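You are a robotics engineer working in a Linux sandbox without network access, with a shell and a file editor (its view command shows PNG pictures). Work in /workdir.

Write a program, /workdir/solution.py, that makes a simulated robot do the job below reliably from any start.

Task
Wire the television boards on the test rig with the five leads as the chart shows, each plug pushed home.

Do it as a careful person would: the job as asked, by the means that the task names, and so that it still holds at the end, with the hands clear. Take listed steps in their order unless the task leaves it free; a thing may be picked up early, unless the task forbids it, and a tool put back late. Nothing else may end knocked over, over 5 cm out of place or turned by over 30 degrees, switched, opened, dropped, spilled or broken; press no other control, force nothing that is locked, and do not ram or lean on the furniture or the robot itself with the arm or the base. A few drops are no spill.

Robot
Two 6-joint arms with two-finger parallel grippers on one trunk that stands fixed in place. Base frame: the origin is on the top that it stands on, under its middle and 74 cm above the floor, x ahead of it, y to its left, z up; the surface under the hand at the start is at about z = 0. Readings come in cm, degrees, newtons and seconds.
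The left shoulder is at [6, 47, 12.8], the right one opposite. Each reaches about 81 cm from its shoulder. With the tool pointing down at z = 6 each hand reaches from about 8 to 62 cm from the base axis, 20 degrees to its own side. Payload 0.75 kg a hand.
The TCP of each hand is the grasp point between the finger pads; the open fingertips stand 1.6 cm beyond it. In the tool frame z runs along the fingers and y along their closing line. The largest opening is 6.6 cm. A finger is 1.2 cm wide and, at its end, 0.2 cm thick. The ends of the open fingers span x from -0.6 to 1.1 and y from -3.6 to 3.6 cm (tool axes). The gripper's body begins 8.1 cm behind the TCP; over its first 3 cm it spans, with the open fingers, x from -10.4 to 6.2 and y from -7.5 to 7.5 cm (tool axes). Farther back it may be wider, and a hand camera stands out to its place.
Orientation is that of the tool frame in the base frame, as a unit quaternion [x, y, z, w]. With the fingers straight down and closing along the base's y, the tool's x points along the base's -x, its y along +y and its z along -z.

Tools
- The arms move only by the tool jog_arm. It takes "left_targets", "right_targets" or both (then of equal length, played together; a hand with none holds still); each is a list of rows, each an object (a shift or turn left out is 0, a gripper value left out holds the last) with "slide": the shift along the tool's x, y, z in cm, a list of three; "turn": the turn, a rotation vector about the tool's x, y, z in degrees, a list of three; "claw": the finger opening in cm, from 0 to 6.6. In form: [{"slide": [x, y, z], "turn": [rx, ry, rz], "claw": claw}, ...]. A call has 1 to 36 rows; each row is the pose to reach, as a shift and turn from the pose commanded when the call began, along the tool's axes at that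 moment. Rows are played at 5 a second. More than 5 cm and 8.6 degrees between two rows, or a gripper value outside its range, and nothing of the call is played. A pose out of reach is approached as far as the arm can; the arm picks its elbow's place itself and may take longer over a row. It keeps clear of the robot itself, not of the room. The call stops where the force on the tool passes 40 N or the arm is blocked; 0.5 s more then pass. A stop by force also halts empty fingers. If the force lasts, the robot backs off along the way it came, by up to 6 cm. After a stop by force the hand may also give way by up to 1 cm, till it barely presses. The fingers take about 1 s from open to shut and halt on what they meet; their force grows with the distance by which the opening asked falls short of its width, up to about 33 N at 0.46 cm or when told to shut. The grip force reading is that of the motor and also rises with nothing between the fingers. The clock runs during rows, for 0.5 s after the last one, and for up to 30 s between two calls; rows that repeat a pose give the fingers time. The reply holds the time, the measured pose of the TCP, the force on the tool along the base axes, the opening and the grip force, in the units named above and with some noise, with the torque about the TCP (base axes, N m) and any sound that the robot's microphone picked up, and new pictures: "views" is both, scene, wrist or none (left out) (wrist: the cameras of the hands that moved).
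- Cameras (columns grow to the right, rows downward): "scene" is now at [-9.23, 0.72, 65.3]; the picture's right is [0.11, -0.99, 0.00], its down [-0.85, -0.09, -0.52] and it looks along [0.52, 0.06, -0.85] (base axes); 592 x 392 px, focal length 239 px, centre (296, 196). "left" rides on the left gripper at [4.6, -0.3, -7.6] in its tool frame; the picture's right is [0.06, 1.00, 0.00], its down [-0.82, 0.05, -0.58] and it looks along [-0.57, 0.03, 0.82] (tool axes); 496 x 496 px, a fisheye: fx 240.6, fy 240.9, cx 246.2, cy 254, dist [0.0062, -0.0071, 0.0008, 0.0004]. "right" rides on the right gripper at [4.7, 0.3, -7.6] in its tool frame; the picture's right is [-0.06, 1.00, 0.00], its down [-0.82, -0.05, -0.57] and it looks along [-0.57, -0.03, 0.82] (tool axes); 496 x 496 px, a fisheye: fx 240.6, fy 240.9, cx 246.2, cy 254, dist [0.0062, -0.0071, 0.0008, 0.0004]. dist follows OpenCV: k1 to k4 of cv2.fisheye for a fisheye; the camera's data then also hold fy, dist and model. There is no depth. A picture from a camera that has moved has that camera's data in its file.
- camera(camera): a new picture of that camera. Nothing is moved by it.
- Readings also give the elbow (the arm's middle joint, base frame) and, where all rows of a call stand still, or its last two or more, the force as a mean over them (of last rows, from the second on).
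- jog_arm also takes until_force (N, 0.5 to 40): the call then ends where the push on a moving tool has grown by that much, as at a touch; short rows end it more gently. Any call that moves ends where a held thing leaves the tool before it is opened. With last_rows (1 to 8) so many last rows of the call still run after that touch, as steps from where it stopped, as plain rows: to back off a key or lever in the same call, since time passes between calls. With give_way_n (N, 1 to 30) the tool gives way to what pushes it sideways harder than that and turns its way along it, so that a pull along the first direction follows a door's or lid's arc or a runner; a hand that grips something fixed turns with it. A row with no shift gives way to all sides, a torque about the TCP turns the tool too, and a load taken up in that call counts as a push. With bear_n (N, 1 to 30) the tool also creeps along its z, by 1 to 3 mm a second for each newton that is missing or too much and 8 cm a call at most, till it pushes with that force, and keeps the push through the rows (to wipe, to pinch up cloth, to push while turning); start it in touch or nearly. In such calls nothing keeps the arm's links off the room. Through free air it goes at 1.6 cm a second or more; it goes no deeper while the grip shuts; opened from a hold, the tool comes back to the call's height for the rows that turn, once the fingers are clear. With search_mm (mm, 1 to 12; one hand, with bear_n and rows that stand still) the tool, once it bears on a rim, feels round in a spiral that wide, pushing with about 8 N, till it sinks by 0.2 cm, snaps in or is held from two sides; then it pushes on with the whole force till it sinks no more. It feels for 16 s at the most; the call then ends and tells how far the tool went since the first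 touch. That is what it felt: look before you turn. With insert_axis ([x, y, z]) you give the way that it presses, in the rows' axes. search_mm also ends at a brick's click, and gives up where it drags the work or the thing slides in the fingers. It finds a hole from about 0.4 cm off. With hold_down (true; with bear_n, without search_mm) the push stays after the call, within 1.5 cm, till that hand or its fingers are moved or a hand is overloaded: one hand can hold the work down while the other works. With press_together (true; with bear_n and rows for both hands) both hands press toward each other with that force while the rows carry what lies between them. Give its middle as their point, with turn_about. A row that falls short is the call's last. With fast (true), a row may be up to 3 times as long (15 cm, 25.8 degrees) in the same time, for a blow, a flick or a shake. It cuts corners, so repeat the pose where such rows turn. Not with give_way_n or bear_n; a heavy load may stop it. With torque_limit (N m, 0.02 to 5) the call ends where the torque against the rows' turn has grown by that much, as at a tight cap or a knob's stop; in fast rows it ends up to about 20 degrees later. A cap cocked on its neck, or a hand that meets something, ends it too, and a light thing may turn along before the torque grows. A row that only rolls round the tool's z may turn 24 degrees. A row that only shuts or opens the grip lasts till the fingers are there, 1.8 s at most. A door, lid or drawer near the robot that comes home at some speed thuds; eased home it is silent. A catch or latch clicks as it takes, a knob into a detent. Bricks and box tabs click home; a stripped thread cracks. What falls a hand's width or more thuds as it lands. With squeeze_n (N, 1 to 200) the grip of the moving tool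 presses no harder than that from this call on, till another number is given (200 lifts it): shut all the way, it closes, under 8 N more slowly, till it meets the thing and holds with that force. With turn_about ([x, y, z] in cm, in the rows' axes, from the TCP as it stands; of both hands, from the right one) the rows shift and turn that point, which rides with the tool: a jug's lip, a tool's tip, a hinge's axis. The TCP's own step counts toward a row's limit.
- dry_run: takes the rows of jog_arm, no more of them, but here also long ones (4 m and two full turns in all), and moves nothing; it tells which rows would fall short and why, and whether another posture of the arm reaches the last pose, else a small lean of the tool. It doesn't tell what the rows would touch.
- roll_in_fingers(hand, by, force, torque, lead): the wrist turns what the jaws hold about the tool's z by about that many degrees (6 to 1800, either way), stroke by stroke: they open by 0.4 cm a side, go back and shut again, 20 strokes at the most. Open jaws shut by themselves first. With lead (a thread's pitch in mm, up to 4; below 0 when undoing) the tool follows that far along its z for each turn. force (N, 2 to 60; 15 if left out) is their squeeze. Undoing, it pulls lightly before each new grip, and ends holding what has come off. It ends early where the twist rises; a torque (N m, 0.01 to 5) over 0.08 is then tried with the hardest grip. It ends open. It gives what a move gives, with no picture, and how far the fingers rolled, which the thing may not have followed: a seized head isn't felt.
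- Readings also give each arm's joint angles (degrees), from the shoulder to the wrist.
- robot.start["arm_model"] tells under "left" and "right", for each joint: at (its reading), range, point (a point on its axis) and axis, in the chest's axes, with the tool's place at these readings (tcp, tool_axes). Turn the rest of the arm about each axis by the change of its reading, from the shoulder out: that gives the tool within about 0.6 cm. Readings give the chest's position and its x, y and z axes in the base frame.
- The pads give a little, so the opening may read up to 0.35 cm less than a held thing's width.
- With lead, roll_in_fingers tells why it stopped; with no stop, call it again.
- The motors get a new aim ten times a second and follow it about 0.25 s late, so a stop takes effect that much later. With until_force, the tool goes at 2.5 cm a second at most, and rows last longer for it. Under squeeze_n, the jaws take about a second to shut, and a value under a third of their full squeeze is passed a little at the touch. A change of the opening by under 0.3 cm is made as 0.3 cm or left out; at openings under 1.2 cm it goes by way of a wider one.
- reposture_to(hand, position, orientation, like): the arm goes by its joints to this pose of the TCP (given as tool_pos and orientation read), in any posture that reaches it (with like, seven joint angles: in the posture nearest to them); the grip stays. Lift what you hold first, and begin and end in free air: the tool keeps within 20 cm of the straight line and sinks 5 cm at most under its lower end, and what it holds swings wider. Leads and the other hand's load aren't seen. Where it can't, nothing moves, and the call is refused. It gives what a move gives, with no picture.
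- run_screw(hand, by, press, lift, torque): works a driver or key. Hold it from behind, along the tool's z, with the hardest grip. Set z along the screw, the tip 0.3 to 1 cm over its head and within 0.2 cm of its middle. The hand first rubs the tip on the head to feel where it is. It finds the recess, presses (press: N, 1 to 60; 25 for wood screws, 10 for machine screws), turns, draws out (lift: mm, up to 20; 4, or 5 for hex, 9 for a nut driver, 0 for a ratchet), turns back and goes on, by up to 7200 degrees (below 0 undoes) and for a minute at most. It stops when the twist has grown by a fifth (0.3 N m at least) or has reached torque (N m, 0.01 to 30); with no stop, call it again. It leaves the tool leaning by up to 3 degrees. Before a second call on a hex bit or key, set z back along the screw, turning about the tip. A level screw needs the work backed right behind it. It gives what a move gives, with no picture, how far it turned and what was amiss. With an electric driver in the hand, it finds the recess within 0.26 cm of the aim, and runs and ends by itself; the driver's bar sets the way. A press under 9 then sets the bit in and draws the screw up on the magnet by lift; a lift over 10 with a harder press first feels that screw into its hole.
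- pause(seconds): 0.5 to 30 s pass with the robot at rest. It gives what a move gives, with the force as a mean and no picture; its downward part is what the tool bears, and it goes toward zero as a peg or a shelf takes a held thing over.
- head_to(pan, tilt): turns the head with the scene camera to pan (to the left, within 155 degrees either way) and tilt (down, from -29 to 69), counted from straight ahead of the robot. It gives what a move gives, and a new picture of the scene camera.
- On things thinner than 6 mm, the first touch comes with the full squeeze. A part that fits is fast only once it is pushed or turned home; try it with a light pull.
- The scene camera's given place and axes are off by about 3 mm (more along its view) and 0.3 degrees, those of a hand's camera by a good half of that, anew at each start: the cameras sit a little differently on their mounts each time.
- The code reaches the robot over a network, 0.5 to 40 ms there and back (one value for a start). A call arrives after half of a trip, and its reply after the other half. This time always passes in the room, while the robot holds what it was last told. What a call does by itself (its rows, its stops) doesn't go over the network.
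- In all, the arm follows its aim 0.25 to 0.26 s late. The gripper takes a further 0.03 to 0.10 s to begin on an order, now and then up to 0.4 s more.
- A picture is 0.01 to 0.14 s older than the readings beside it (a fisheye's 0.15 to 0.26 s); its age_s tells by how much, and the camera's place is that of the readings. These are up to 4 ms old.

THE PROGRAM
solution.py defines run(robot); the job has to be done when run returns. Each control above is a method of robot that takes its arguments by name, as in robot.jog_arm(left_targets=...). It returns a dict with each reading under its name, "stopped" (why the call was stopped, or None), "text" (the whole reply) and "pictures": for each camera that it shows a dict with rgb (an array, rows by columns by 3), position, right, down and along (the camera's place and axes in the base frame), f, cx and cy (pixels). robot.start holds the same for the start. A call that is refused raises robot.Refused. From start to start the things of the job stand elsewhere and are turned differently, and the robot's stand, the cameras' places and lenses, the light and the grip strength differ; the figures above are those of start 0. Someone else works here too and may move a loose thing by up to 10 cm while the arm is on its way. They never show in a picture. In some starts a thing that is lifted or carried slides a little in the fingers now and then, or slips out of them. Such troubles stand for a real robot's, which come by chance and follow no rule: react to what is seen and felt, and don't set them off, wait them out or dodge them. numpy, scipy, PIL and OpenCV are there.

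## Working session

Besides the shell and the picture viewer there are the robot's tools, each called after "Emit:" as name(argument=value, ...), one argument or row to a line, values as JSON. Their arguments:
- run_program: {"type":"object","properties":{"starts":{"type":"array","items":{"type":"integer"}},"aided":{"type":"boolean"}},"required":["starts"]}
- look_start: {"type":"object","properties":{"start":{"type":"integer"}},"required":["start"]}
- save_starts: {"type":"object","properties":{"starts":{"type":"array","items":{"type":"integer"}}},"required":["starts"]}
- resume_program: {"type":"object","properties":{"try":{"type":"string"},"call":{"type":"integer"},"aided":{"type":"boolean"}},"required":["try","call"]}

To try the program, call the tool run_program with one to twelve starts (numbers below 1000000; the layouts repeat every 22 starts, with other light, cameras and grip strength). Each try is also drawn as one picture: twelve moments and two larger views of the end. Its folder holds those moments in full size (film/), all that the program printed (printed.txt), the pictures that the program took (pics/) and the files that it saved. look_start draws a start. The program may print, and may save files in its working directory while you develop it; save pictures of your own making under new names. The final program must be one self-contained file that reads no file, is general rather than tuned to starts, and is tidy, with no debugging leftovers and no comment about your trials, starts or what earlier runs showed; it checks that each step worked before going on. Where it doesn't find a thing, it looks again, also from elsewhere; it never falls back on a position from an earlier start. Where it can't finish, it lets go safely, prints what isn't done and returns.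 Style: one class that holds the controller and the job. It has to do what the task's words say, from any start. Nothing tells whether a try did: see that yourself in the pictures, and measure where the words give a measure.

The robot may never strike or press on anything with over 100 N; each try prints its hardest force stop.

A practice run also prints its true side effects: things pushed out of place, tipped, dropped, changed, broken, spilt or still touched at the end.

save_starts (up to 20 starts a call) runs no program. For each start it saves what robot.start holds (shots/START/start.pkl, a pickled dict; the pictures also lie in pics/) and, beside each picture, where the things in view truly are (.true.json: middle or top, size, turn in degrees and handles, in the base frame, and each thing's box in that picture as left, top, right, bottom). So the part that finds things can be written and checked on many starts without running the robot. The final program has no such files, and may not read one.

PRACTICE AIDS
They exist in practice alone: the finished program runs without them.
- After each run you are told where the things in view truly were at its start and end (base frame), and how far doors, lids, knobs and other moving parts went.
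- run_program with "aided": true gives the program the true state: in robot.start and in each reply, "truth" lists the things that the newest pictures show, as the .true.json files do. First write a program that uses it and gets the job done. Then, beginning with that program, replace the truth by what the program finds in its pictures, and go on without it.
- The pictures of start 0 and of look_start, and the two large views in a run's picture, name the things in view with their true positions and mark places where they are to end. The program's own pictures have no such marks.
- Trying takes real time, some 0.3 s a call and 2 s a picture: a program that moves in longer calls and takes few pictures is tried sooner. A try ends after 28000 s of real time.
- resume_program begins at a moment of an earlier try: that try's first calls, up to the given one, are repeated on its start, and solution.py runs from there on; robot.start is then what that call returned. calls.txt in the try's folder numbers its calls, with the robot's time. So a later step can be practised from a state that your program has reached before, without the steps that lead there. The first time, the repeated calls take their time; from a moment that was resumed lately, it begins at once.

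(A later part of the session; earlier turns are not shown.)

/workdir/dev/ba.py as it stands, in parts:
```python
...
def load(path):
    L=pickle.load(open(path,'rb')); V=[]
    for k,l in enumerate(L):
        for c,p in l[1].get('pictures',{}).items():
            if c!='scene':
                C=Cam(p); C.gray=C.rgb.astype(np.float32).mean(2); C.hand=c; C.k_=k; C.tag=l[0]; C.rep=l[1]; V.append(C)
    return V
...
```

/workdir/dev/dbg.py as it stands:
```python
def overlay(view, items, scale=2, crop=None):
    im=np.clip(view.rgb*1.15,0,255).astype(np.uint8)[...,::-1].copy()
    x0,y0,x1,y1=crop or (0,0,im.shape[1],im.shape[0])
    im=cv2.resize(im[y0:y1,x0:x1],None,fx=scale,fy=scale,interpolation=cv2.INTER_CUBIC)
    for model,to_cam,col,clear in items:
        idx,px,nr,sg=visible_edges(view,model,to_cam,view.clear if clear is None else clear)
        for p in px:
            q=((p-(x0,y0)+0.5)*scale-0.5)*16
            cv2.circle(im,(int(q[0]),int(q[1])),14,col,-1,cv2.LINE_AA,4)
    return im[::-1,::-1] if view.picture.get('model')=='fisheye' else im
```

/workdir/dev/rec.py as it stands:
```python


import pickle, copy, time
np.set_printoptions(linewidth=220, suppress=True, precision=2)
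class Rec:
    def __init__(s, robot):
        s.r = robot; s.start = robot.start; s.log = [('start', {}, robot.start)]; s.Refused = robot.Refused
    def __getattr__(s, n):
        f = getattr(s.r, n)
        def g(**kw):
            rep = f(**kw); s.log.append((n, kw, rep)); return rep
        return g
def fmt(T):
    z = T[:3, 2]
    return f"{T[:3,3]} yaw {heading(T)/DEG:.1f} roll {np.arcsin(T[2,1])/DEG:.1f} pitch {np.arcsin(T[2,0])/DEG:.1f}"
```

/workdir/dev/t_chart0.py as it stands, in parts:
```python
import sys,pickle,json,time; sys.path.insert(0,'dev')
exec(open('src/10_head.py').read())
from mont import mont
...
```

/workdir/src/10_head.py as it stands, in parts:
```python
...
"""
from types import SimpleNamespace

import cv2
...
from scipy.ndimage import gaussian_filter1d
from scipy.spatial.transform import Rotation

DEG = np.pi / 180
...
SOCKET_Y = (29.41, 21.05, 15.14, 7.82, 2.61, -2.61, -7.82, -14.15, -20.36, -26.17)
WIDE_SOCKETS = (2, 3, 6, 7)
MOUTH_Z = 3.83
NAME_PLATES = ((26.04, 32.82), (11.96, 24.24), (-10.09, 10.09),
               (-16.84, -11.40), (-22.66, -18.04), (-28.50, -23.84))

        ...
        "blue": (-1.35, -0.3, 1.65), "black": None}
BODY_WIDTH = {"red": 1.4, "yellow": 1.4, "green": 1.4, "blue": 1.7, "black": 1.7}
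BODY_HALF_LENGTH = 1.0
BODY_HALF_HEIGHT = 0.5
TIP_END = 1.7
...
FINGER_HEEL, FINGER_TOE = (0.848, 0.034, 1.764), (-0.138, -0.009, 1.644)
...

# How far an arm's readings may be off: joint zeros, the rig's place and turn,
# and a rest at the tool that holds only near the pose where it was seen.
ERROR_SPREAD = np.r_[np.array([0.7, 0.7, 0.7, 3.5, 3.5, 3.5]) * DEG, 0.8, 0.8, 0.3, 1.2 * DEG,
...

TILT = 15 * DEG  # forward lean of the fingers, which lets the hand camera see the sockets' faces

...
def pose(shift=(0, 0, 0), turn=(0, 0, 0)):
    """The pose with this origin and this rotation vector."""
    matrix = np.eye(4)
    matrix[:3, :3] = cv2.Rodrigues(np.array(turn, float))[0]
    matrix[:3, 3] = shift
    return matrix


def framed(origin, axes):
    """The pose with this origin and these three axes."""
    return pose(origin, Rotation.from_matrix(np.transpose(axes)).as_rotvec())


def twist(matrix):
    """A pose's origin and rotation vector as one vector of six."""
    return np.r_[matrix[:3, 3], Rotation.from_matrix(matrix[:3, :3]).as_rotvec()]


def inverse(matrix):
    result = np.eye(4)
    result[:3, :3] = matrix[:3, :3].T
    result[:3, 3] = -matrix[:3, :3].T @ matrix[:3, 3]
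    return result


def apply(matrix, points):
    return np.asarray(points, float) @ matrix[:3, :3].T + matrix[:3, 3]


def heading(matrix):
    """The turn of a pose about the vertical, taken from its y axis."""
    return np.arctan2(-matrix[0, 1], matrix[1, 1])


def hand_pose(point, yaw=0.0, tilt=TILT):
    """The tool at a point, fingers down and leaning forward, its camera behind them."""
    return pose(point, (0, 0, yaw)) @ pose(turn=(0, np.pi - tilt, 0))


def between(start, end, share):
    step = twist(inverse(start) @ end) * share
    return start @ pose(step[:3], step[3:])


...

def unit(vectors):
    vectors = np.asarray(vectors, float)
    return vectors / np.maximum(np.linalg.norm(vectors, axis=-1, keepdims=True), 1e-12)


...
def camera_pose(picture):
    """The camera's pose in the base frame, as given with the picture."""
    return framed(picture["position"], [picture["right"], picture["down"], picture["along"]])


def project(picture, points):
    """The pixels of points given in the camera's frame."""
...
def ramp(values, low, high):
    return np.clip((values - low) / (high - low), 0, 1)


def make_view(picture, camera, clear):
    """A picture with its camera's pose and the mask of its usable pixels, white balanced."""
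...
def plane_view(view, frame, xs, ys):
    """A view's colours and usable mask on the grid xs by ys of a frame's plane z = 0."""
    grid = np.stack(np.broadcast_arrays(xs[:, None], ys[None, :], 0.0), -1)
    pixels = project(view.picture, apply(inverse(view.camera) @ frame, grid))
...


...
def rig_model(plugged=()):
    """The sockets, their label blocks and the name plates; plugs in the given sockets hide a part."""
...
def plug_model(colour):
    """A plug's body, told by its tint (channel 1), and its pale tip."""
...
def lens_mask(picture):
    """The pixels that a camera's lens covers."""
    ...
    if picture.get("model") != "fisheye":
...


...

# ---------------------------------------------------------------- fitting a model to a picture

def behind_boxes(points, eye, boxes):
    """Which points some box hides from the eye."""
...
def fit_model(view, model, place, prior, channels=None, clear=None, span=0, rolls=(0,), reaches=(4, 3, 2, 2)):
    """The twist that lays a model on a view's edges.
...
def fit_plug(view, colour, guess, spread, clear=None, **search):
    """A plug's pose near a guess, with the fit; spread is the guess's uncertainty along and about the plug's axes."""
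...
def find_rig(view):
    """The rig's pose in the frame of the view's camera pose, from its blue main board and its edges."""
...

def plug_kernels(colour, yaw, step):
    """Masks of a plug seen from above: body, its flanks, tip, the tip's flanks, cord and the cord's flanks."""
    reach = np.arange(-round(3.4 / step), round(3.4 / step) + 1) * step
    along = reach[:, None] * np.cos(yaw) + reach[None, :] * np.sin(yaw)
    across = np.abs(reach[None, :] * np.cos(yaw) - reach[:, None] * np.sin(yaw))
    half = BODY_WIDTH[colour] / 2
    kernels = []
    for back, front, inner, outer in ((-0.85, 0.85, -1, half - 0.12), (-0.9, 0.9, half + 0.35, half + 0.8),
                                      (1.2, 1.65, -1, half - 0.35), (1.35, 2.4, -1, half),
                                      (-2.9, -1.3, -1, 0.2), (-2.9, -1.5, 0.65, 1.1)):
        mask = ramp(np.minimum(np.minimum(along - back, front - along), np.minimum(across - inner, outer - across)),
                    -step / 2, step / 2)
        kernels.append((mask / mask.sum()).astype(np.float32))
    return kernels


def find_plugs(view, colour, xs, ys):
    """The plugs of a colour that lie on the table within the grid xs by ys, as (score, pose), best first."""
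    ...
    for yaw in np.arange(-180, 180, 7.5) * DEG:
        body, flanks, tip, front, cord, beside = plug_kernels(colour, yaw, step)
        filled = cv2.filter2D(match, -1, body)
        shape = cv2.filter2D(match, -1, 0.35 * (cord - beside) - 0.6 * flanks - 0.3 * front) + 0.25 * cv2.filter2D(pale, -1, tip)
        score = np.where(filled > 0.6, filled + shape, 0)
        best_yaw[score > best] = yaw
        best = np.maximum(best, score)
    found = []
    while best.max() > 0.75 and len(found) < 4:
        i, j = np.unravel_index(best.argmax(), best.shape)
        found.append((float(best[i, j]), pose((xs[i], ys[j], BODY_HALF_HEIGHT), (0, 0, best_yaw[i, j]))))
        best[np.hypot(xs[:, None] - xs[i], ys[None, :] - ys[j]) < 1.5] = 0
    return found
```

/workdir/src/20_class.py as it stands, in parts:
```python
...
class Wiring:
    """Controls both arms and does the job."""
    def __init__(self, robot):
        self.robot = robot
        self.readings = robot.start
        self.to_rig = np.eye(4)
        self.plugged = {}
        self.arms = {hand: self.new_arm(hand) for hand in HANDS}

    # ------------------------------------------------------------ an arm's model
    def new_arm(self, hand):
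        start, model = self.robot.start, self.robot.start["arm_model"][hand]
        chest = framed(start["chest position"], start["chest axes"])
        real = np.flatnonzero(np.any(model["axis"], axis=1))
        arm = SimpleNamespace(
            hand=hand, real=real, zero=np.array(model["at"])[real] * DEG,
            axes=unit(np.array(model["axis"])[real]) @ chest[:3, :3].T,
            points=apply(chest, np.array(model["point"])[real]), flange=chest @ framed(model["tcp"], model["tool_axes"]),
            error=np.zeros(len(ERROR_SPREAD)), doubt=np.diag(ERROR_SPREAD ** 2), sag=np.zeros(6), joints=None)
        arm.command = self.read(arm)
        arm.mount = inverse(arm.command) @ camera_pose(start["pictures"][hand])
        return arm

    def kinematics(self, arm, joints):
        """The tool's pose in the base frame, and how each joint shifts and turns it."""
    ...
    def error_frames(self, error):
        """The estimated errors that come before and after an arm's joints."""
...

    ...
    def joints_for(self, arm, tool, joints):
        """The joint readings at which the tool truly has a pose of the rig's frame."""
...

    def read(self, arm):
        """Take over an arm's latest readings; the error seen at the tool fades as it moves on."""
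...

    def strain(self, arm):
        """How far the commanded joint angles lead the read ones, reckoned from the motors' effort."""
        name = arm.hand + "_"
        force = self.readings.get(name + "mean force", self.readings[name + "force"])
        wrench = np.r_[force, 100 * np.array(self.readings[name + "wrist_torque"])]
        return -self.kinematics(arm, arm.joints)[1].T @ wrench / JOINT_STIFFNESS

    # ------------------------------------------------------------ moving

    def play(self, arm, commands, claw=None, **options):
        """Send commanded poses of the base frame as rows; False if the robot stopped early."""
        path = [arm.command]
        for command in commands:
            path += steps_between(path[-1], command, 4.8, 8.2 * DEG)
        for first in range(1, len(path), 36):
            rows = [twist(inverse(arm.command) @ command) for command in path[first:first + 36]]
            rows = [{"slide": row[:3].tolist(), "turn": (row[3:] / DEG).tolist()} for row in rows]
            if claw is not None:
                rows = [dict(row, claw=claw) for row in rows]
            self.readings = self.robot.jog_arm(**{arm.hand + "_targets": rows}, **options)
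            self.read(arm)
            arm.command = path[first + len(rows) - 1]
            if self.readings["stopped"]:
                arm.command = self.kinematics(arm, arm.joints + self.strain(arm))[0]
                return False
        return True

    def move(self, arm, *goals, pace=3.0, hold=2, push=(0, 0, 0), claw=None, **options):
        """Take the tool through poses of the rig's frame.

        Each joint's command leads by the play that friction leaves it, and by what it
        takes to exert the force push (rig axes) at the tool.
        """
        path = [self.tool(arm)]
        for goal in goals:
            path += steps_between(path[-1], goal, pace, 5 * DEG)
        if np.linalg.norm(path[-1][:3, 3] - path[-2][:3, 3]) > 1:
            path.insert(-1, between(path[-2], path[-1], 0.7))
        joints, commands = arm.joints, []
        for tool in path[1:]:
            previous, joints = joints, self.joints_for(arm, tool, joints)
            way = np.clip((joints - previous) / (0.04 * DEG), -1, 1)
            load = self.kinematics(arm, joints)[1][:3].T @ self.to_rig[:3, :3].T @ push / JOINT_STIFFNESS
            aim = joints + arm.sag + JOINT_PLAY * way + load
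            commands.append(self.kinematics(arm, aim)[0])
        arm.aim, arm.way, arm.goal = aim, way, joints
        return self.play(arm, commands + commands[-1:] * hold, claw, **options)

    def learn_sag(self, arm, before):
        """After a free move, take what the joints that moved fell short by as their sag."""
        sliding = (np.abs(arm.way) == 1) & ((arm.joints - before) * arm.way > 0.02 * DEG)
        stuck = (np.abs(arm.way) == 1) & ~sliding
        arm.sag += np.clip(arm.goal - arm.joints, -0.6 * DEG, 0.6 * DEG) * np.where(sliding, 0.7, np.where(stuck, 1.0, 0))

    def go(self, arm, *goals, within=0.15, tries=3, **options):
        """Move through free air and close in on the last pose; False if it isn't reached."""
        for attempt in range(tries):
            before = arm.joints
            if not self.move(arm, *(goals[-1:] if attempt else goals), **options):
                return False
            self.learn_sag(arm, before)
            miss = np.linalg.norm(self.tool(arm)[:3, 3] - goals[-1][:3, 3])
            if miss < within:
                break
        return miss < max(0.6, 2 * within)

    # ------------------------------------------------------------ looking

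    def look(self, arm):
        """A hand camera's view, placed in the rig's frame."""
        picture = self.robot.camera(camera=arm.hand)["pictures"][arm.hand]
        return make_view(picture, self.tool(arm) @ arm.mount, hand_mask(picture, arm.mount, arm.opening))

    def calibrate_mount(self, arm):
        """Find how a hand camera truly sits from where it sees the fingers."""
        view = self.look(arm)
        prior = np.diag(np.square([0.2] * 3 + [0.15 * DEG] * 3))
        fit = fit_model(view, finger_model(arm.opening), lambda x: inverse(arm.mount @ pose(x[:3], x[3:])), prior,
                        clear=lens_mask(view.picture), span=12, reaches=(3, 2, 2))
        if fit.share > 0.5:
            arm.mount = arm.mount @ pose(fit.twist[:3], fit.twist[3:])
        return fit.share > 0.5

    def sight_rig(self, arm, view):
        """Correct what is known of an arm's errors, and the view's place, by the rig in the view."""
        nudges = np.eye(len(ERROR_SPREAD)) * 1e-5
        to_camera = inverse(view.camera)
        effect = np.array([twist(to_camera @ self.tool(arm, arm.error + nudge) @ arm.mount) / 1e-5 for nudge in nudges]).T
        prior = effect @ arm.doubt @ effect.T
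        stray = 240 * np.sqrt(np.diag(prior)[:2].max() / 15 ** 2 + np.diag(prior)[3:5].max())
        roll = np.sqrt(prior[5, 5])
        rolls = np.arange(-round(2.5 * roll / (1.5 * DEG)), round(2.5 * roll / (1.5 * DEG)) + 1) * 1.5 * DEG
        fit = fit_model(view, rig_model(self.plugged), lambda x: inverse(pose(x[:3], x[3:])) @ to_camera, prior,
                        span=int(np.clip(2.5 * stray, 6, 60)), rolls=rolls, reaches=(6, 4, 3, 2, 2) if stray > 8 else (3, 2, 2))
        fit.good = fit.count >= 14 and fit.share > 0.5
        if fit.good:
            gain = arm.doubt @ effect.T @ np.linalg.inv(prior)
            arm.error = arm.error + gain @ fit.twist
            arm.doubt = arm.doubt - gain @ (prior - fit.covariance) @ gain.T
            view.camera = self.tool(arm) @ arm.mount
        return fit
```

View /workdir/dev/v/a.png

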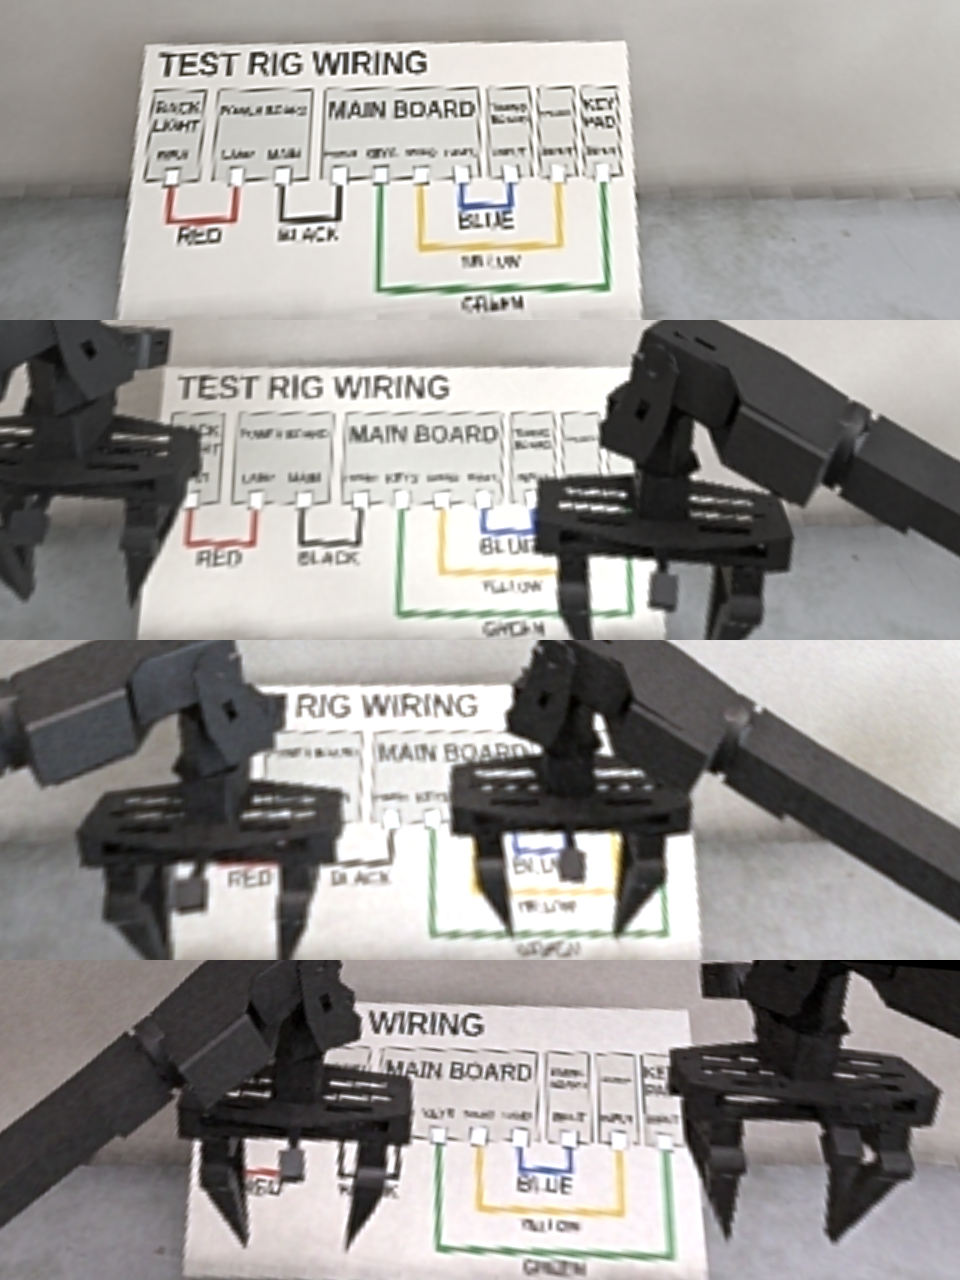

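```bash
cd /workdir && python - <<'E'
s=open('src/10_head.py').read()
s=s.replace('''from types import SimpleNamespace
''','''from collections import Counter
from types import SimpleNamespace
''').replace('''from scipy.spatial.transform''','''from scipy.signal import find_peaks
from scipy.spatial.transform''')
s=s.replace('''BODY_WIDTH = {''','''INKS = {"red": (0.25, 0.85, 0.85), "yellow": (0.1, 0.3, 0.85), "green": (0.85, 0.45, 0.75),
        "blue": (0.85, 0.7, 0.25), "black": (0.8, 0.8, 0.8)}  # the light that each line of the chart absorbs
BODY_WIDTH = {''')
s=s.replace('''def plug_kernels(''','''def read_chart(view):
    """Each lead's two sockets, from the chart's rows in which all ten line ends run side by side."""
    chart = pose((15, 0, 0), (0, -55 * DEG, 0))
    rgb, _ = plane_view(view, chart, np.arange(5, 24, 0.25), np.arange(48, -48, -0.15))
    rgb = cv2.blur(rgb, (1, 4))
    paper = cv2.morphologyEx(rgb, cv2.MORPH_CLOSE, np.ones((1, 17)))
    names, inks, votes = list(INKS), unit(list(INKS.values())), Counter()
    for row in cv2.blur((paper - rgb) / np.maximum(paper, 100), (5, 1)):
        strokes = find_peaks(row.max(1), height=0.15, distance=14)[0]
        colours = [names[np.argmax(inks @ row[stroke])] for stroke in strokes]
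        for first in range(len(colours) - len(SOCKET_Y) + 1):
            ports = tuple(colours[first:first + len(SOCKET_Y)])
            votes[ports] += all(ports.count(name) == 2 for name in names)
    ports, count = max(votes.items(), key=lambda vote: vote[1], default=((), 0))
    if count < 3 or count < 0.7 * sum(votes.values()):
        return None
    return {name: [socket for socket, port in enumerate(ports) if port == name] for name in names}


def plug_kernels(''')
s=s.replace('''    while best.max() > 0.75 and len(found) < 4:''','''    while best.max() > 0.75 and len(found) < 5:''')
s=s.replace('''ys[None, :] - ys[j]) < 1.5] = 0
    return found''','''ys[None, :] - ys[j]) < 1.8] = 0
    return found


def spot_plugs(view, colour, centre, radius):
    """The fits of the loose plugs of a colour that a hand camera shows around a place, best first."""
    xs = np.arange(centre[0] - radius, min(centre[0] + radius, 3), 0.13)
    ys = np.arange(centre[1] - radius, centre[1] + radius, 0.13)
    fits = []
    for score, guess in find_plugs(view, colour, xs, ys):
        fit = fit_plug(view, colour, guess, (0.3, 0.3, 0.12, 5 * DEG, 3 * DEG, 8 * DEG),
                       span=6, rolls=np.arange(-8, 9, 4) * DEG, reaches=(3, 2, 2))
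        fit.score, fit.merit = score, score + fit.share
        if fit.count >= 16 and fit.merit > 1.75:
            fits.append(fit)
    return sorted(fits, key=lambda fit: -fit.merit)''')
open('src/10_head.py','w').write(s)

s=open('src/20_class.py').read()
a=s.index('    def strain(self, arm):'); b=s.index('    # ------------------------------------------------------------ moving')
s=s[:a]+s[b:]
s=s.replace('''sag=np.zeros(6), joints=None)''','''sag=JOINT_SAG.copy(),
            joints=None, anchored=False, parked=False, held=None)''')
s=s.replace('''                arm.command = self.kinematics(arm, arm.joints + self.strain(arm))[0]
''','''                arm.command, arm.anchored = self.kinematics(arm, arm.joints + arm.sag)[0], False
''')
s=s.replace('''            self.read(arm)
            arm.command = path''','''            self.read(arm)
            self.snapped |= "snap" in str(self.readings.get("heard"))
            arm.command = path''')
s=s.replace('''        self.plugged = {}
''','''        self.plugged = {}
        self.snapped = False
''')
a=s.index('    def learn_sag('); b=s.index('    # ------------------------------------------------------------ looking')
s=s[:a]+'''    def go(self, arm, *goals, within=0.15, tries=3, **options):
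        """Move through free air and close in on the last pose; False if it isn't reached.

        What the driven joints fall short by is learnt as their sag.
        """
        for attempt in range(tries):
            if not self.move(arm, *(goals[-1:] if attempt else goals), **options):
                return False
            short = np.clip(arm.goal - arm.joints, -0.5 * DEG, 0.5 * DEG) * (np.abs(arm.way) == 1)
            arm.sag = np.clip(arm.sag + short * (0.3 + 0.5 * ramp(np.abs(short), 0.2 * DEG, 0.5 * DEG)),
                              JOINT_SAG - 1.2 * DEG, JOINT_SAG + 1.2 * DEG)
            miss = np.linalg.norm(self.tool(arm)[:3, 3] - goals[-1][:3, 3])
            if miss < within:
                break
        return miss < max(0.6, 2 * within)

    def grip(self, arm, opening):
        return self.play(arm, [arm.command] * 4, claw=opening)

    def can_reach(self, arm, *tools):
        """Whether the robot says that the tool gets to these poses of the rig's frame."""
        before, _ = self.error_frames(arm.error)
        rows, joints = [], arm.joints
        for tool in tools:
            joints = self.joints_for(arm, tool, joints)
            command = self.kinematics(arm, joints)[0]
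            if np.linalg.norm(command[:3, 3] - apply(inverse(before), tool[:3, 3])) > 6:
                return False
            rows.append(as_row(inverse(arm.command) @ command))
        return not self.robot.dry_run(**{arm.hand + "_targets": rows}).get(arm.hand + " hand would fall short")

    def anchor(self, arm):
        """In free air, command the present pose outright, so that later rows count from a known one."""
        tool = self.kinematics(arm, arm.joints)[0]
        try:
            self.readings = self.robot.reposture_to(
                hand=arm.hand, position=tool[:3, 3].tolist(), orientation=Rotation.from_matrix(tool[:3, :3]).as_quat().tolist(),
                like=list(self.readings[arm.hand + "_joint angles"]))
        except self.robot.Refused:
            return
        self.read(arm)
        arm.command, arm.sag, arm.anchored = tool, JOINT_SAG.copy(), True

    def rise(self, arm):
        """Back the tool out along its fingers, then take it up to the travel height."""
        tool = self.tool(arm)
        if tool[2, 3] < TRAVEL_Z - 2:
            out = tool @ pose((0, 0, -np.clip(7 - tool[2, 3], 1, 5)))
            self.move(arm, out, pace=1.5, hold=0)
            self.go(arm, hand_pose((*out[:2, 3], TRAVEL_Z), heading(out)), within=1)
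        if not arm.anchored:
            self.anchor(arm)

    def park(self, arm):
        if not arm.parked:
            self.rise(arm)
            side = 1 if arm.hand == "left" else -1
            arm.parked = self.go(arm, self.to_rig @ hand_pose((29, 42 * side, 20), tilt=0), within=1.5, pace=4, claw=OPEN)

    def take_arm(self, *places):
        """The arm whose shoulder is nearest to the places of the rig's frame; the other one makes room."""
        arm = min(self.arms.values(), key=lambda arm: self.stretch(arm, *places))
        for other in self.arms.values():
            if other is not arm:
                self.park(other)
        arm.parked = False
        return arm

    def stretch(self, arm, *places):
        """How far, over the table, the farthest of these places lies from an arm's shoulder."""
        shoulder = apply(self.to_rig, arm.points[0])
        return max(np.hypot(*(place[:2] - shoulder[:2])) for place in places)

'''+s[b:]
s=s.replace('''            rows = [twist(inverse(arm.command) @ command) for command in path[first:first + 36]]
            rows = [{"slide": row[:3].tolist(), "turn": (row[3:] / DEG).tolist()} for row in rows]
''','''            rows = [as_row(inverse(arm.command) @ command) for command in path[first:first + 36]]
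''')
s=s.replace('''        arm.aim, arm.way, arm.goal = aim, way, joints''','''        arm.way, arm.goal = way, joints''')
s=s.replace('''        fit = fit_model(view, rig_model(self.plugged), lambda x: inverse(pose(x[:3], x[3:])) @ to_camera, prior,
''','''        clear = view.clear if arm.held is None else view.clear & ~plug_mask(view.picture, inverse(arm.mount) @ arm.held)
        fit = fit_model(view, rig_model(self.plugged), lambda x: inverse(pose(x[:3], x[3:])) @ to_camera, prior, clear=clear,
''')
open('src/20_class.py','w').write(s)

s=open('src/10_head.py').read()
s=s.replace('''def unit(vectors):''','''def as_row(step):
    """A step of the tool as a row for jog_arm."""
    step = twist(step)
    return {"slide": step[:3].tolist(), "turn": (step[3:] / DEG).tolist()}


def unit(vectors):''')
s=s.replace('''

# ---------------------------------------------------------------- fitting a model''','''

def plug_mask(picture, to_camera):
    """The pixels that a plug and the first piece of its cord may cover."""
    corners = [(x, y, z) for x in (-3, 1.1) for y in (-0.95, 0.95) for z in (-0.6, 0.6)]
    corners += [(TIP_END + 0.15, y, 0.35) for y in (-0.7, 0.7)]
    covered = np.zeros(picture["rgb"].shape[:2], np.uint8)
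    cv2.fillConvexPoly(covered, cv2.convexHull(project(picture, apply(to_camera, corners)).round().astype(np.int32)), 1)
    return covered > 0


# ---------------------------------------------------------------- fitting a model''')
s=s.replace('''
# How far an arm's readings''','''JOINT_SAG = np.array([0, -0.7, -0.4, 0, 0, 0]) * DEG  # what the arm's weight adds to a command, at first guess

# How far an arm's readings''')
s=s.replace('''TILT = 15 * DEG''','''OPEN = 6.6
TRAVEL_Z = 13.0
TILT = 15 * DEG''')
open('src/10_head.py','w').write(s)
E
cat > src/30_job.py <<'E'

    def survey(self, colour, sockets):
        """The loose plugs of a lead, sought from above, first where they are most likely to lie."""
        free = [socket for socket in sockets if socket not in self.plugged]
        middle = self.last_seen.get(colour, np.array([-8, np.mean([SOCKET_Y[socket] for socket in free])]))
        found = []
        for back, aside in ((0, 0), (0, 14), (0, -14), (8, 0), (8, 14), (8, -14), (0, 28), (0, -28)):
            place = np.array([np.clip(middle[0] + 2, -8, -3) - back, middle[1] + aside, TRAVEL_Z])
            arm = self.take_arm(place)
            self.rise(arm)
            over = hand_pose(place, tilt=0)
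            if not self.can_reach(arm, over) or not self.go(arm, over, within=1, pace=4, hold=3, claw=OPEN):
                continue
            view = self.look(arm)
            self.sight_rig(arm, view)
            for fit in spot_plugs(view, colour, place - (3, 0, 0), 20):
                if all(np.linalg.norm(fit.pose[:2, 3] - other[:2, 3]) > 1.6 for other in found):
                    found.append(fit.pose)
            if len(found) >= len(free):
                break
        return found[:len(free)]

    # ------------------------------------------------------------ one plug

    def plan_grip(self, arm, plug):
        """The tool's pose in a lying plug's frame that the arm reaches and that keeps clear of the rig."""
        for tilt in (TILT, 5 * DEG):
            grip = grip_pose(tilt)
            if self.can_reach(arm, pose((0, 0, 5.5)) @ plug @ grip, plug @ grip):
                return grip
        return None

    def pick(self, arm, colour, plug):
        """Take a lying plug by its flanks, looking again on the way down."""
        width = BODY_WIDTH[colour]
        self.rise(arm)
        plug = laid_flat(plug)
        grip = self.plan_grip(arm, plug)
        if grip is None:
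            return False
        for height, opening, radius in ((5.5, OPEN, 6), (1.9, width + 1.1, 3.5)):
            goal = plug @ grip @ pose((0, 0, -height))
            above = [hand_pose((*goal[:2, 3], 10), heading(goal))] if opening == OPEN else []
            if not self.go(arm, *above, goal, within=0.3, pace=3 if above else 1.2, hold=3, claw=opening):
                return False
            view = self.look(arm)
            self.sight_rig(arm, view)
            fits = spot_plugs(view, colour, plug[:2, 3], radius)
            if not fits:
                return False
            fit = min(fits, key=lambda fit: np.linalg.norm(fit.pose[:2, 3] - plug[:2, 3]))
            if np.linalg.norm(fit.pose[:2, 3] - plug[:2, 3]) > (2.5 if opening == OPEN else 1.0):
                return False
            plug = laid_flat(fit.pose)
        if not self.go(arm, plug @ grip @ pose((0, 0, -0.8)), within=0.15, pace=0.8):
            return False
        for _ in range(3):
            self.move(arm, plug @ grip, pace=0.4, hold=3)
            miss = (inverse(plug) @ self.tool(arm))[:3, 3] - grip[:3, 3]
            if abs(miss[0]) < 0.3 and abs(miss[1]) < 0.3 and miss[2] < 0.14:
                break
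        lying = inverse(self.tool(arm)) @ fit.pose
        self.grip(arm, 0.0)
        if not -0.35 < arm.opening - width < 0.1:
            self.grip(arm, width + 1.1)
            return False
        arm.held = centred(lying)
        return self.sight_plug(arm, self.look(arm), colour, (0.15, 0.04, 0.06, 1 * DEG, 1.5 * DEG, 1.2 * DEG)).good or True

    def holds(self, arm, colour):
        return -0.35 < arm.opening - BODY_WIDTH[colour] < 0.15

    def sight_plug(self, arm, view, colour, spread):
        """Correct how the plug sits in the fingers."""
        tool = view.camera @ inverse(arm.mount)
        fit = fit_plug(view, colour, tool @ arm.held, spread, span=6)
        fit.good = fit.count >= 12 and fit.share > 0.6
        if fit.good:
            arm.held = inverse(tool) @ fit.pose
        return fit

    def tip(self, arm, socket):
        """Where the held plug's tip is, counted from the middle of a socket's mouth."""
        return apply(self.tool(arm) @ arm.held, (TIP_END, 0, 0)) - (FACE_X, SOCKET_Y[socket], AXIS_Z)

    def tool_for(self, arm, socket, tip):
        """The tool's pose that has the held plug in line with a socket and its tip at this place."""
        return pose(np.add(tip, (FACE_X - TIP_END, SOCKET_Y[socket], AXIS_Z))) @ inverse(arm.held)

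    def carry(self, arm, colour, socket):
        """Lift the plug over the other leads and bring it before its socket."""
        tool = self.tool(arm)
        lifted = tool @ pose((0, 0, -4.6))
        lifted[0, 3] = min(lifted[0, 3], -4.5)
        before = self.tool_for(arm, socket, (-2.8, 0, 1.2))
        self.move(arm, lifted, pace=1.2, hold=0)
        return self.holds(arm, colour) and self.go(arm, before, within=0.5, pace=1.8) and self.holds(arm, colour)

    def insert(self, arm, colour, socket):
        """Line the plug up with the socket and push it home."""
        for bias in ((0, 0), (0, 0), (0, 0.1), (0, -0.1)):
            self.go(arm, self.tool_for(arm, socket, (-1.4, *bias)), within=0.2, pace=0.8, hold=3)
            if not self.holds(arm, colour):
                return False
            view = self.look(arm)
            self.sight_rig(arm, view)
            if not self.sight_plug(arm, view, colour, (0.12, 0.04, 0.08, 1 * DEG, 1.5 * DEG, 1.2 * DEG)).good:
                return False
            self.go(arm, self.tool_for(arm, socket, (-0.5, *bias)), within=0.12, pace=0.4, hold=3)
            self.sight_rig(arm, self.look(arm))
            for _ in range(4):
                self.move(arm, self.tool_for(arm, socket, (0.05, *bias)), pace=0.2, hold=3)
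                self.sight_rig(arm, self.look(arm))
                depth, *miss = self.tip(arm, socket) - (0, *bias)
                if depth > 0.2 or abs(miss[0]) < 0.12 and abs(miss[1]) < 0.09:
                    break
                self.go(arm, self.tool_for(arm, socket, (-0.3, *bias)), within=0.1, tries=2)
            if self.press(arm, socket, bias):
                return True
        return False

    def press(self, arm, socket, bias):
        """Push straight and ever harder until the plug snaps home."""
        self.snapped = False
        for force in (4, 8, 12, 16, 20, 24, 28, 32):
            depth = self.tip(arm, socket)[0]
            if depth < 0.12 and force > 20:
                break
            goal = pose((0.06, 0, 0)) @ self.tool(arm) if depth > 0.12 else self.tool_for(arm, socket, (depth + 0.06, *bias))
            if not self.move(arm, goal, push=(force, 0, 0), hold=3) or self.snapped:
                break
        self.move(arm, self.tool(arm), hold=3)
        return self.snapped

    def let_go(self, arm, colour):
        self.grip(arm, BODY_WIDTH[colour] + 1.2)
        arm.held = None
        self.rise(arm)

    def lay_down(self, arm, colour):
        """Put a plug that is still held back on the table, clear of the rig, and let go."""
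        if self.holds(arm, colour):
            plug = self.tool(arm) @ arm.held
            back = pose((min(plug[0, 3] - 1, -6), plug[1, 3], 0), (0, 0, heading(plug)))
            self.move(arm, *(pose((0, 0, z)) @ back @ inverse(arm.held) for z in (plug[2, 3], 0.9)), pace=1.2)
        self.last_seen[colour] = self.tool(arm)[:2, 3]
        self.let_go(arm, colour)

    # ------------------------------------------------------------ the job

    def prepare(self):
        """Park the arms, measure the hand cameras, find the rig and read the chart."""
        for arm in self.arms.values():
            self.park(arm)
            self.calibrate_mount(arm)
        for head in (None, (0, 48), (-10, 52), (10, 44)):
            reply = self.robot.camera(camera="scene") if head is None else self.robot.head_to(pan=head[0], tilt=head[1])
            picture = reply["pictures"]["scene"]
            view = make_view(picture, camera_pose(picture), lens_mask(picture))
            rig = find_rig(view)
            if rig is None:
                continue
            view.camera = inverse(rig) @ view.camera
            chart = read_chart(view)
            if chart:
                self.to_rig = inverse(rig)
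                for colour in chart:
                    seen = find_plugs(view, colour, np.arange(-24, 3, 0.2), np.arange(-45, 48, 0.2))[:1]
                    if seen:
                        self.last_seen[colour] = seen[0][1][:2, 3]
                return chart
        return None

    def choose(self, plugs, sockets):
        """The plug to take next and its socket: the one that leaves the other plug trailing behind it."""
        free = [socket for socket in sockets if socket not in self.plugged]
        plugs = sorted(plugs, key=lambda plug: -plug[1, 3])
        if len(plugs) < len(free):
            return plugs[0], min(free, key=lambda socket: abs(SOCKET_Y[socket] - plugs[0][1, 3]))
        return max(zip(plugs, free, (1, -1)), key=lambda pair: pair[2] * (SOCKET_Y[pair[1]] - pair[0][1, 3]))[:2]

    def wire(self, colour, sockets):
        """Bring both plugs of a lead home."""
        for _ in range(6):
            if all(socket in self.plugged for socket in sockets):
                return
            plugs = self.survey(colour, sockets)
            if not plugs:
                return
            plug, socket = self.choose(plugs, sockets)
            self.last_seen[colour] = plug[:2, 3]
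            arm = self.take_arm(plug[:2, 3], np.array([-1, SOCKET_Y[socket]]))
            if not self.pick(arm, colour, plug):
                continue
            if self.carry(arm, colour, socket) and self.insert(arm, colour, socket):
                self.plugged[socket] = colour
                del self.last_seen[colour]
                self.let_go(arm, colour)
            else:
                self.lay_down(arm, colour)

    def run(self):
        chart = self.prepare()
        if chart is None:
            print("Not done: the rig or its chart could not be made out; nothing was wired.")
            return
        for colour in sorted(chart, key=lambda colour: (-np.ptp(chart[colour]), -chart[colour][0])):
            self.wire(colour, chart[colour])
        for arm in self.arms.values():
            self.park(arm)
        missing = [f"{colour} plug in socket {socket + 1}" for colour in chart for socket in chart[colour] if socket not in self.plugged]
        print("Not done: " + ", ".join(missing) if missing else "All five leads are plugged home.")


def run(robot):
    Wiring(robot).run()
E
python - <<'E'
s=open('/workdir/src/10_head.py').read()
s=s.replace('''MOUTH_Z = 3.83
''','''MOUTH_Z = 3.83
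FACE_X, AXIS_Z = 0.08, 3.87  # where a held plug's tip is when it meets a socket's mouth
''')
s=s.replace('''def between(start''','''def grip_pose(tilt, back=0.0):
    """The tool in a lying plug's frame: the fingertips beside its body, their heels just clear of the table."""
    heel, toe = apply(hand_pose((0, 0, 0), tilt=tilt), (FINGER_HEEL, FINGER_TOE))
    return hand_pose((-0.08 - back - (heel[0] + toe[0]) / 2, 0, 0.08 - BODY_HALF_HEIGHT - min(heel[2], toe[2])), tilt=tilt)


def laid_flat(plug):
    return pose(plug[:3, 3], (0, 0, heading(plug)))


def centred(plug):
    """A plug's pose in the tool's frame once the closing fingers have squared it up."""
    along = unit(plug[:3, 0] * (1, 0, 1))
    return framed(plug[:3, 3] * (1, 0, 1), [along, (0, 1, 0), np.cross(along, (0, 1, 0))])


def between(start''')
open('/workdir/src/10_head.py','w').write(s)
s=open('/workdir/src/20_class.py').read()
s=s.replace('''        self.snapped = False
''','''        self.last_seen = {}
        self.snapped = False
''')
open('/workdir/src/20_class.py','w').write(s)
E
cat > dev/tail.py <<'E'


class Dbg(Wiring):
    def __init__(s, robot):
        s.R = Rec(robot); s.n = 0; s.shots = []; s.depth = 0
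        super().__init__(s.R)
    def p(s, *a): print(f'[{len(s.R.log)-1:3d}]' + '  ' * s.depth, *a)
    def shot(s, tag, v, arm, plugs=(), colour=None):
        items = [(rig_model(s.plugged), inverse(v.camera), (0, 255, 0), None)] + [(plug_model(colour), inverse(v.camera) @ p, (255, 0, 255), None) for p in plugs]
        cv2.imwrite(f'd{len(s.R.log)-1:03d}_{tag}.jpg', overlay(v, items, 2))
    def look(s, arm):
        v = super().look(arm); v.call = len(s.R.log) - 1; v.arm = arm
        s.shots.append(dict(call=v.call, hand=arm.hand, view=v, mount=arm.mount, opening=arm.opening, held=arm.held, plugged=dict(s.plugged), camera0=v.camera, doubt=arm.doubt))
        return v
    def sight_rig(s, arm, v):
        t0 = s.tool(arm); f = super().sight_rig(arm, v); d = twist(s.tool(arm) @ inverse(t0))
        s.p('rig', arm.hand, 'ok' if f.good else 'BAD', f.count, round(f.share, 2), s.tool(arm)[:3, 3] - t0[:3, 3], d[3:] / DEG, 'at', s.tool(arm)[:3, 3]); s.shot('rig', v, arm)
        return f
    def sight_plug(s, arm, v, colour, *a, **k):
        h0 = arm.held; f = super().sight_plug(arm, v, colour, *a, **k)
        s.p('held', 'ok' if f.good else 'BAD', f.count, round(f.share, 2), 'd', f.twist[:3], f.twist[3:] / DEG, '|', fmt(grip_pose(TILT) @ arm.held), 'w', arm.opening); s.shot('held', v, arm, [f.pose], colour)
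        return f
    def move(s, arm, *g, **k):
        r = super().move(arm, *g, **k); F = s.readings.get(arm.hand + '_mean force', s.readings[arm.hand + '_force'])
        if 'push' in k or not r or np.linalg.norm(F) > 11 or s.readings.get('heard') or (s.socket is not None and arm.held is not None):
            s.p('move', k.get('push', ''), 'F', F, 'tip' if s.socket is not None and arm.held is not None else 'miss', s.tip(arm, s.socket) if s.socket is not None and arm.held is not None else s.tool(arm)[:3, 3] - g[-1][:3, 3], s.readings['stopped'] or '', s.readings.get('heard') or '')
        return r
    def go(s, arm, *g, **k):
        r = super().go(arm, *g, **k)
        if not r: s.p('GO FAILED', s.tool(arm)[:3, 3] - g[-1][:3, 3], s.readings['stopped'])
        return r
    def grip(s, arm, o):
        r = super().grip(arm, o); s.p('grip', o, arm.opening, s.readings[arm.hand + '_grasp_force'], s.readings['stopped'] or '', s.readings.get('heard') or '', 'at', s.tool(arm)[:3, 3]); return r
    def can_reach(s, arm, *t):
        r = super().can_reach(arm, *t)
        if not r: s.p('UNREACHABLE', arm.hand, t[-1][:3, 3], s.R.log[-1][2]['text'][:300] if s.R.log[-1][0] == 'dry_run' else '')
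        return r
    socket = None
def _trace(name):
    f = getattr(Wiring, name)
    def g(s, *a, **k):
        def sh(x): return x.hand if hasattr(x, 'hand') else fmt(x) if getattr(x, 'shape', 0) == (4, 4) else [sh(y) for y in x] if isinstance(x, (list, tuple)) else x
        s.p('>', name, *[sh(x) for x in a]); s.depth += 1
        if name in ('wire', 'pick', 'carry'): s.states[len(s.R.log) - 1] = (name, copy.deepcopy({k: v for k, v in s.__dict__.items() if k not in ('R', 'robot', 'shots', 'states', 'readings')}))
        if name == 'insert': s.socket = a[2]
        r = f(s, *a, **k); s.depth -= 1
        if name == 'insert': s.socket = None
        if r is not None: s.p('<', name, 'FAILED' if r is False else sh(r))
        return r
    setattr(Dbg, name, g)
Dbg.states = {}
for _n in ('prepare', 'wire', 'survey', 'pick', 'carry', 'insert', 'lay_down', 'press', 'check', 'drag_clear', 'plan_grip', 'is_home', 'reseat'):
    if hasattr(Wiring, _n): _trace(_n)
_spot = spot_plugs
def spot_plugs(view, colour, centre, radius):
    r = _spot(view, colour, centre, radius)
    for f in r: W.p('spot', colour, round(f.score, 2), f.count, round(f.share, 2), fmt(f.pose))
    if not r: W.p('spot', colour, 'NOTHING')
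    W.shots[-1].update(colour=colour, centre=centre, radius=radius)
    W.shot('spot', view, view.arm, [f.pose for f in r], colour)
    return r
def dump(w):
    for sh in w.shots: sh['camera'] = sh.pop('view').camera
    pickle.dump((w.R.log, w.shots, w.to_rig, w.states), open('log.pkl', 'wb'))
def run(robot):
    global W
    W = w = Dbg(robot)
    try: w.run()
    finally:
        dump(w); print('\n' * 2000)
E
cat > dev/mk.sh <<'E'
cd /workdir
cat src/10_head.py src/20_class.py src/30_job.py > final.py
cat final.py dev/dbg.py dev/rec.py dev/tail.py $@ > solution.py && python -c "import solution"
E
sh dev/mk.sh && cat > dev/t_chart.py <<'E'
import sys,pickle,json,time,glob; sys.path.insert(0,'dev')
exec(open('src/10_head.py').read())
for f in sorted(glob.glob('runs/*/log.pkl')):
    if f<'runs/006': continue
    L=pickle.load(open(f,'rb'))[0]
    for P in [r['pictures']['scene'] for n,kw,r in L if n=='camera' and kw['camera']=='scene'][:1]:
        v=make_view(P,camera_pose(P),lens_mask(P)); rig=find_rig(v); v.camera=inverse(rig)@v.camera
        print(f,read_chart(v))
E
python dev/t_chart.py; python - <<'E'
import pickle
for f in ('003','004'):
    for tag,rep,c in pickle.load(open(f'/workdir/runs/{f}_start0/log.pkl','rb')):
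        if 'would' in rep['text']: print({k:v for k,v in rep.items() if k!='pictures'})
E
grep -h -i "would" runs/*/printed.txt | head
```

```text
runs/006_start0/log.pkl None
{'stopped': None, 'text': 'left hand would fall short: row 1 (row 1: joint 2 at its end (1 is at the shoulder); short by 13.0 cm and 0.0 degrees; no clear posture reaches the last pose from here)', 'left hand would fall short': 'row 1 (row 1: joint 2 at its end (1 is at the shoulder); short by 13.0 cm and 0.0 degrees; no clear posture reaches the last pose from here)', 'truth': [{'name': 'red lead', 'centre': [18.8, 29.3, 0.3], 'corners': [[25.7, 30.1, 0.5], [22.7, 35.1, 0.5], [13.8, 28.9, 0.2], [17.1, 25.1, 0.2]], 'top_z': 0.5}, {'name': 'red plug', 'centre': [24.3, 36.0, 0.5], 'size': [1.4, 1.0, 2.7], 'yaw': -60.0, 'tilt': 90, 'foot_top_z': [0.0, 1.0]}, {'name': 'red plug', 'centre': [27.3, 31.1, 0.5], 'size': [1.4, 1.0, 2.7], 'yaw': -58.0, 'tilt': 90, 'foot_top_z': [0.0, 1.0]}, {'name': 'black lead', 'centre': [19.0, 26.0, 0.5], 'corners': [[26.1, 25.5, 0.6], [16.3, 30.1, 0.7], [14.1, 26.6, 0.6], [23.3, 20.8, 0.5]], 'top_z': 0.7}, {'name': 'black plug', 'centre': [27.7, 24.6, 0.5], 'size': [1.7, 1.0, 2.7], 'yaw': -120.0, 'tilt': 87, 'foot_top_z': [0.0, 1.1]}, {'name': 'black plug', 'centre': [25.0, 20.1, 0.5], 'size': [1.7, 1.0, 2.7], 'yaw': -111.0, 'tilt': 90, 'foot_top_z': [0.0, 1.0]}, {'name': 'blue lead', 'centre': [18.8, -20.1, 0.4], 'corners': [[25.7, -19.6, 0.5], [22.8, -13.9, 0.5], [13.9, -20.3, 0.6], [16.2, -24.3, 0.4]], 'top_z': 0.6}, {'name': 'blue plug', 'centre': [24.4, -12.9, 0.5], 'size': [1.7, 1.0, 2.7], 'yaw': -56.0, 'tilt': 90, 'foot_top_z': [0.0, 1.0]}, {'name': 'blue plug', 'centre': [27.3, -18.5, 0.5], 'size': [1.7, 1.0, 2.7], 'yaw': -56.0, 'tilt': 90, 'foot_top_z': [0.0, 1.0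]}, {'name': 'yellow lead', 'centre': [15.5, -27.6, 0.4], 'corners': [[24.6, -25.2, 0.7], [14.1, -21.9, 0.2], [10.4, -30.8, 0.2], [19.7, -35.2, 0.5]], 'top_z': 0.7}, {'name': 'yellow plug', 'centre': [26.4, -25.9, 0.5], 'size': [1.4, 1.0, 2.7], 'yaw': -111.0, 'tilt': 86, 'foot_top_z': [0.0, 1.1]}, {'name': 'yellow plug', 'centre': [21.5, -35.9, 0.5], 'size': [1.4, 1.0, 2.7], 'yaw': -110.0, 'tilt': 90, 'foot_top_z': [0.0, 1.0]}, {'name': 'green lead', 'centre': [13.5, 5.2, 0.2], 'corners': [[23.9, 11.2, 0.5], [13.3, 13.6, 0.2], [8.5, -1.5, 0.2], [18.4, -5.9, 0.5]], 'top_z': 0.5}, {'name': 'green plug', 'centre': [25.7, 10.7, 0.5], 'size': [1.4, 1.0, 2.7], 'yaw': -108.0, 'tilt': 90, 'foot_top_z': [0.0, 1.0]}, {'name': 'green plug', 'centre': [20.1, -6.5, 0.5], 'size': [1.4, 1.0, 2.7], 'yaw': -108.0, 'tilt': 90, 'foot_top_z': [0.0, 1.0]}, {'name': 'wiring chart', 'centre': [55.4, 9.3, 11.5], 'size': [50.0, 16.3, 23.1], 'yaw': -89.0, 'tilt': 0, 'foot_top_z': [0.0, 23.1]}], 'pictures': {}}
```

```bash
cd /workdir && cat > dev/t_chart1.py <<'E'
import sys,pickle,json,time,glob; sys.path.insert(0,'dev')
exec(open('src/10_head.py').read())
np.set_printoptions(linewidth=220,suppress=True,precision=2)
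L=pickle.load(open('runs/006_start0/log.pkl','rb'))[0]
P=[r['pictures']['scene'] for n,kw,r in L if n=='camera' and kw['camera']=='scene'][0]
view=make_view(P,camera_pose(P),lens_mask(P)); rig=find_rig(view); view.camera=inverse(rig)@view.camera
chart = pose((15, 0, 0), (0, -55 * DEG, 0))
rgb, _ = plane_view(view, chart, np.arange(5, 24, 0.25), np.arange(48, -48, -0.15))
rgb = cv2.blur(rgb, (1, 4))
paper = cv2.morphologyEx(rgb, cv2.MORPH_CLOSE, np.ones((1, 17)))
names, inks = list(INKS), unit(list(INKS.values()))
ink=cv2.blur((paper - rgb) / np.maximum(paper, 100), (5, 1))
for i,row in enumerate(ink):
    strokes = find_peaks(row.max(1), height=0.15, distance=14)[0]
    if 20<i<48: print(i,[names[np.argmax(inks @ row[stroke])][:3] for stroke in strokes], row[strokes].ravel() if i%6==0 else '')
cv2.imwrite('dev/v/a.png',cv2.resize(np.r_[rgb,255-ink*255][::-1,:,::-1].clip(0,255).astype(np.uint8),None,fx=2,fy=3))
E
python dev/t_chart1.py
```

```text
21 ['red', 'bla', 'bla', 'bla', 'bla', 'yel', 'bla', 'bla', 'yel', 'gre'] 
22 ['red', 'bla', 'bla', 'bla', 'bla', 'yel', 'bla', 'bla', 'yel', 'gre'] 
23 ['red', 'bla', 'bla', 'bla', 'bla', 'yel', 'bla', 'bla', 'yel', 'gre'] 
24 ['bla', 'bla', 'bla', 'bla', 'bla', 'yel', 'bla', 'bla', 'yel', 'gre'] [0.3  0.45 0.48 0.35 0.51 0.54 0.45 0.46 0.49 0.63 0.65 0.67 0.48 0.37 0.47 0.13 0.17 0.42 0.34 0.3  0.23 0.43 0.39 0.31 0.11 0.16 0.4  0.42 0.31 0.41]
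25 ['bla', 'bla', 'bla', 'bla', 'bla', 'yel', 'blu', 'bla', 'yel', 'bla'] 
26 ['bla', 'bla', 'bla', 'bla', 'bla', 'yel', 'bla', 'bla', 'yel', 'bla'] 
27 ['bla', 'bla', 'bla', 'bla', 'bla', 'yel', 'bla', 'bla', 'yel', 'bla', 'bla'] 
28 ['bla', 'bla', 'bla', 'bla', 'bla', 'yel', 'bla', 'bla', 'yel', 'gre', 'bla'] 
29 ['bla', 'bla', 'bla', 'bla', 'bla', 'yel', 'bla', 'bla', 'yel', 'gre', 'bla'] 
30 ['bla', 'bla', 'bla', 'bla', 'bla', 'yel', 'bla', 'bla', 'yel', 'gre'] [0.34 0.49 0.52 0.3  0.45 0.48 0.53 0.54 0.57 0.62 0.63 0.66 0.44 0.33 0.42 0.11 0.15 0.35 0.42 0.39 0.29 0.5  0.46 0.37 0.1  0.14 0.37 0.42 0.32 0.42]
31 ['bla', 'red', 'bla', 'bla', 'gre', 'yel', 'bla', 'bla', 'yel', 'gre'] 
32 ['bla', 'red', 'bla', 'bla', 'bla', 'red', 'bla', 'bla', 'yel', 'bla'] 
33 ['bla', 'bla', 'bla', 'bla', 'bla', 'blu', 'blu', 'yel', 'bla'] 
34 ['bla', 'bla', 'bla', 'bla', 'bla', 'gre'] 
35 ['bla', 'bla', 'bla', 'bla', 'bla', 'bla', 'bla', 'bla', 'bla'] 
36 ['bla', 'bla', 'bla', 'bla', 'bla', 'bla', 'bla', 'bla', 'bla', 'bla', 'bla'] [0.24 0.25 0.27 0.24 0.24 0.26 0.15 0.15 0.15 0.32 0.32 0.33 0.22 0.22 0.24 0.15 0.15 0.15 0.23 0.22 0.24 0.31 0.31 0.32 0.23 0.24 0.25 0.2  0.2  0.21 0.24 0.24 0.25]
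37 ['bla', 'bla', 'bla', 'bla', 'bla', 'bla', 'bla', 'bla', 'bla', 'bla'] 
38 ['bla', 'bla', 'bla', 'bla', 'bla', 'bla', 'bla', 'bla', 'bla'] 
39 ['bla', 'bla', 'bla', 'bla', 'bla', 'bla', 'bla', 'bla'] 
40 ['bla', 'bla', 'bla', 'bla', 'bla', 'bla', 'bla', 'bla'] 
41 ['bla', 'bla', 'bla', 'bla', 'bla', 'bla'] 
42 ['bla', 'bla', 'bla', 'bla', 'bla', 'bla'] [0.14 0.14 0.16 0.18 0.19 0.19 0.19 0.2  0.22 0.16 0.16 0.18 0.2  0.21 0.23 0.2  0.21 0.23]
43 ['bla', 'bla', 'bla', 'bla', 'bla', 'bla', 'bla', 'bla', 'bla', 'bla'] 
44 ['bla', 'bla', 'bla', 'bla', 'bla', 'bla', 'bla', 'bla', 'bla', 'bla', 'bla'] 
45 ['bla', 'bla', 'bla', 'bla', 'bla', 'bla', 'bla', 'bla', 'bla', 'bla', 'bla', 'bla'] 
46 ['bla', 'bla', 'bla', 'bla', 'bla', 'bla', 'bla', 'bla', 'bla', 'bla'] 
47 ['bla', 'bla', 'bla', 'bla', 'bla', 'bla', 'bla'] 
```

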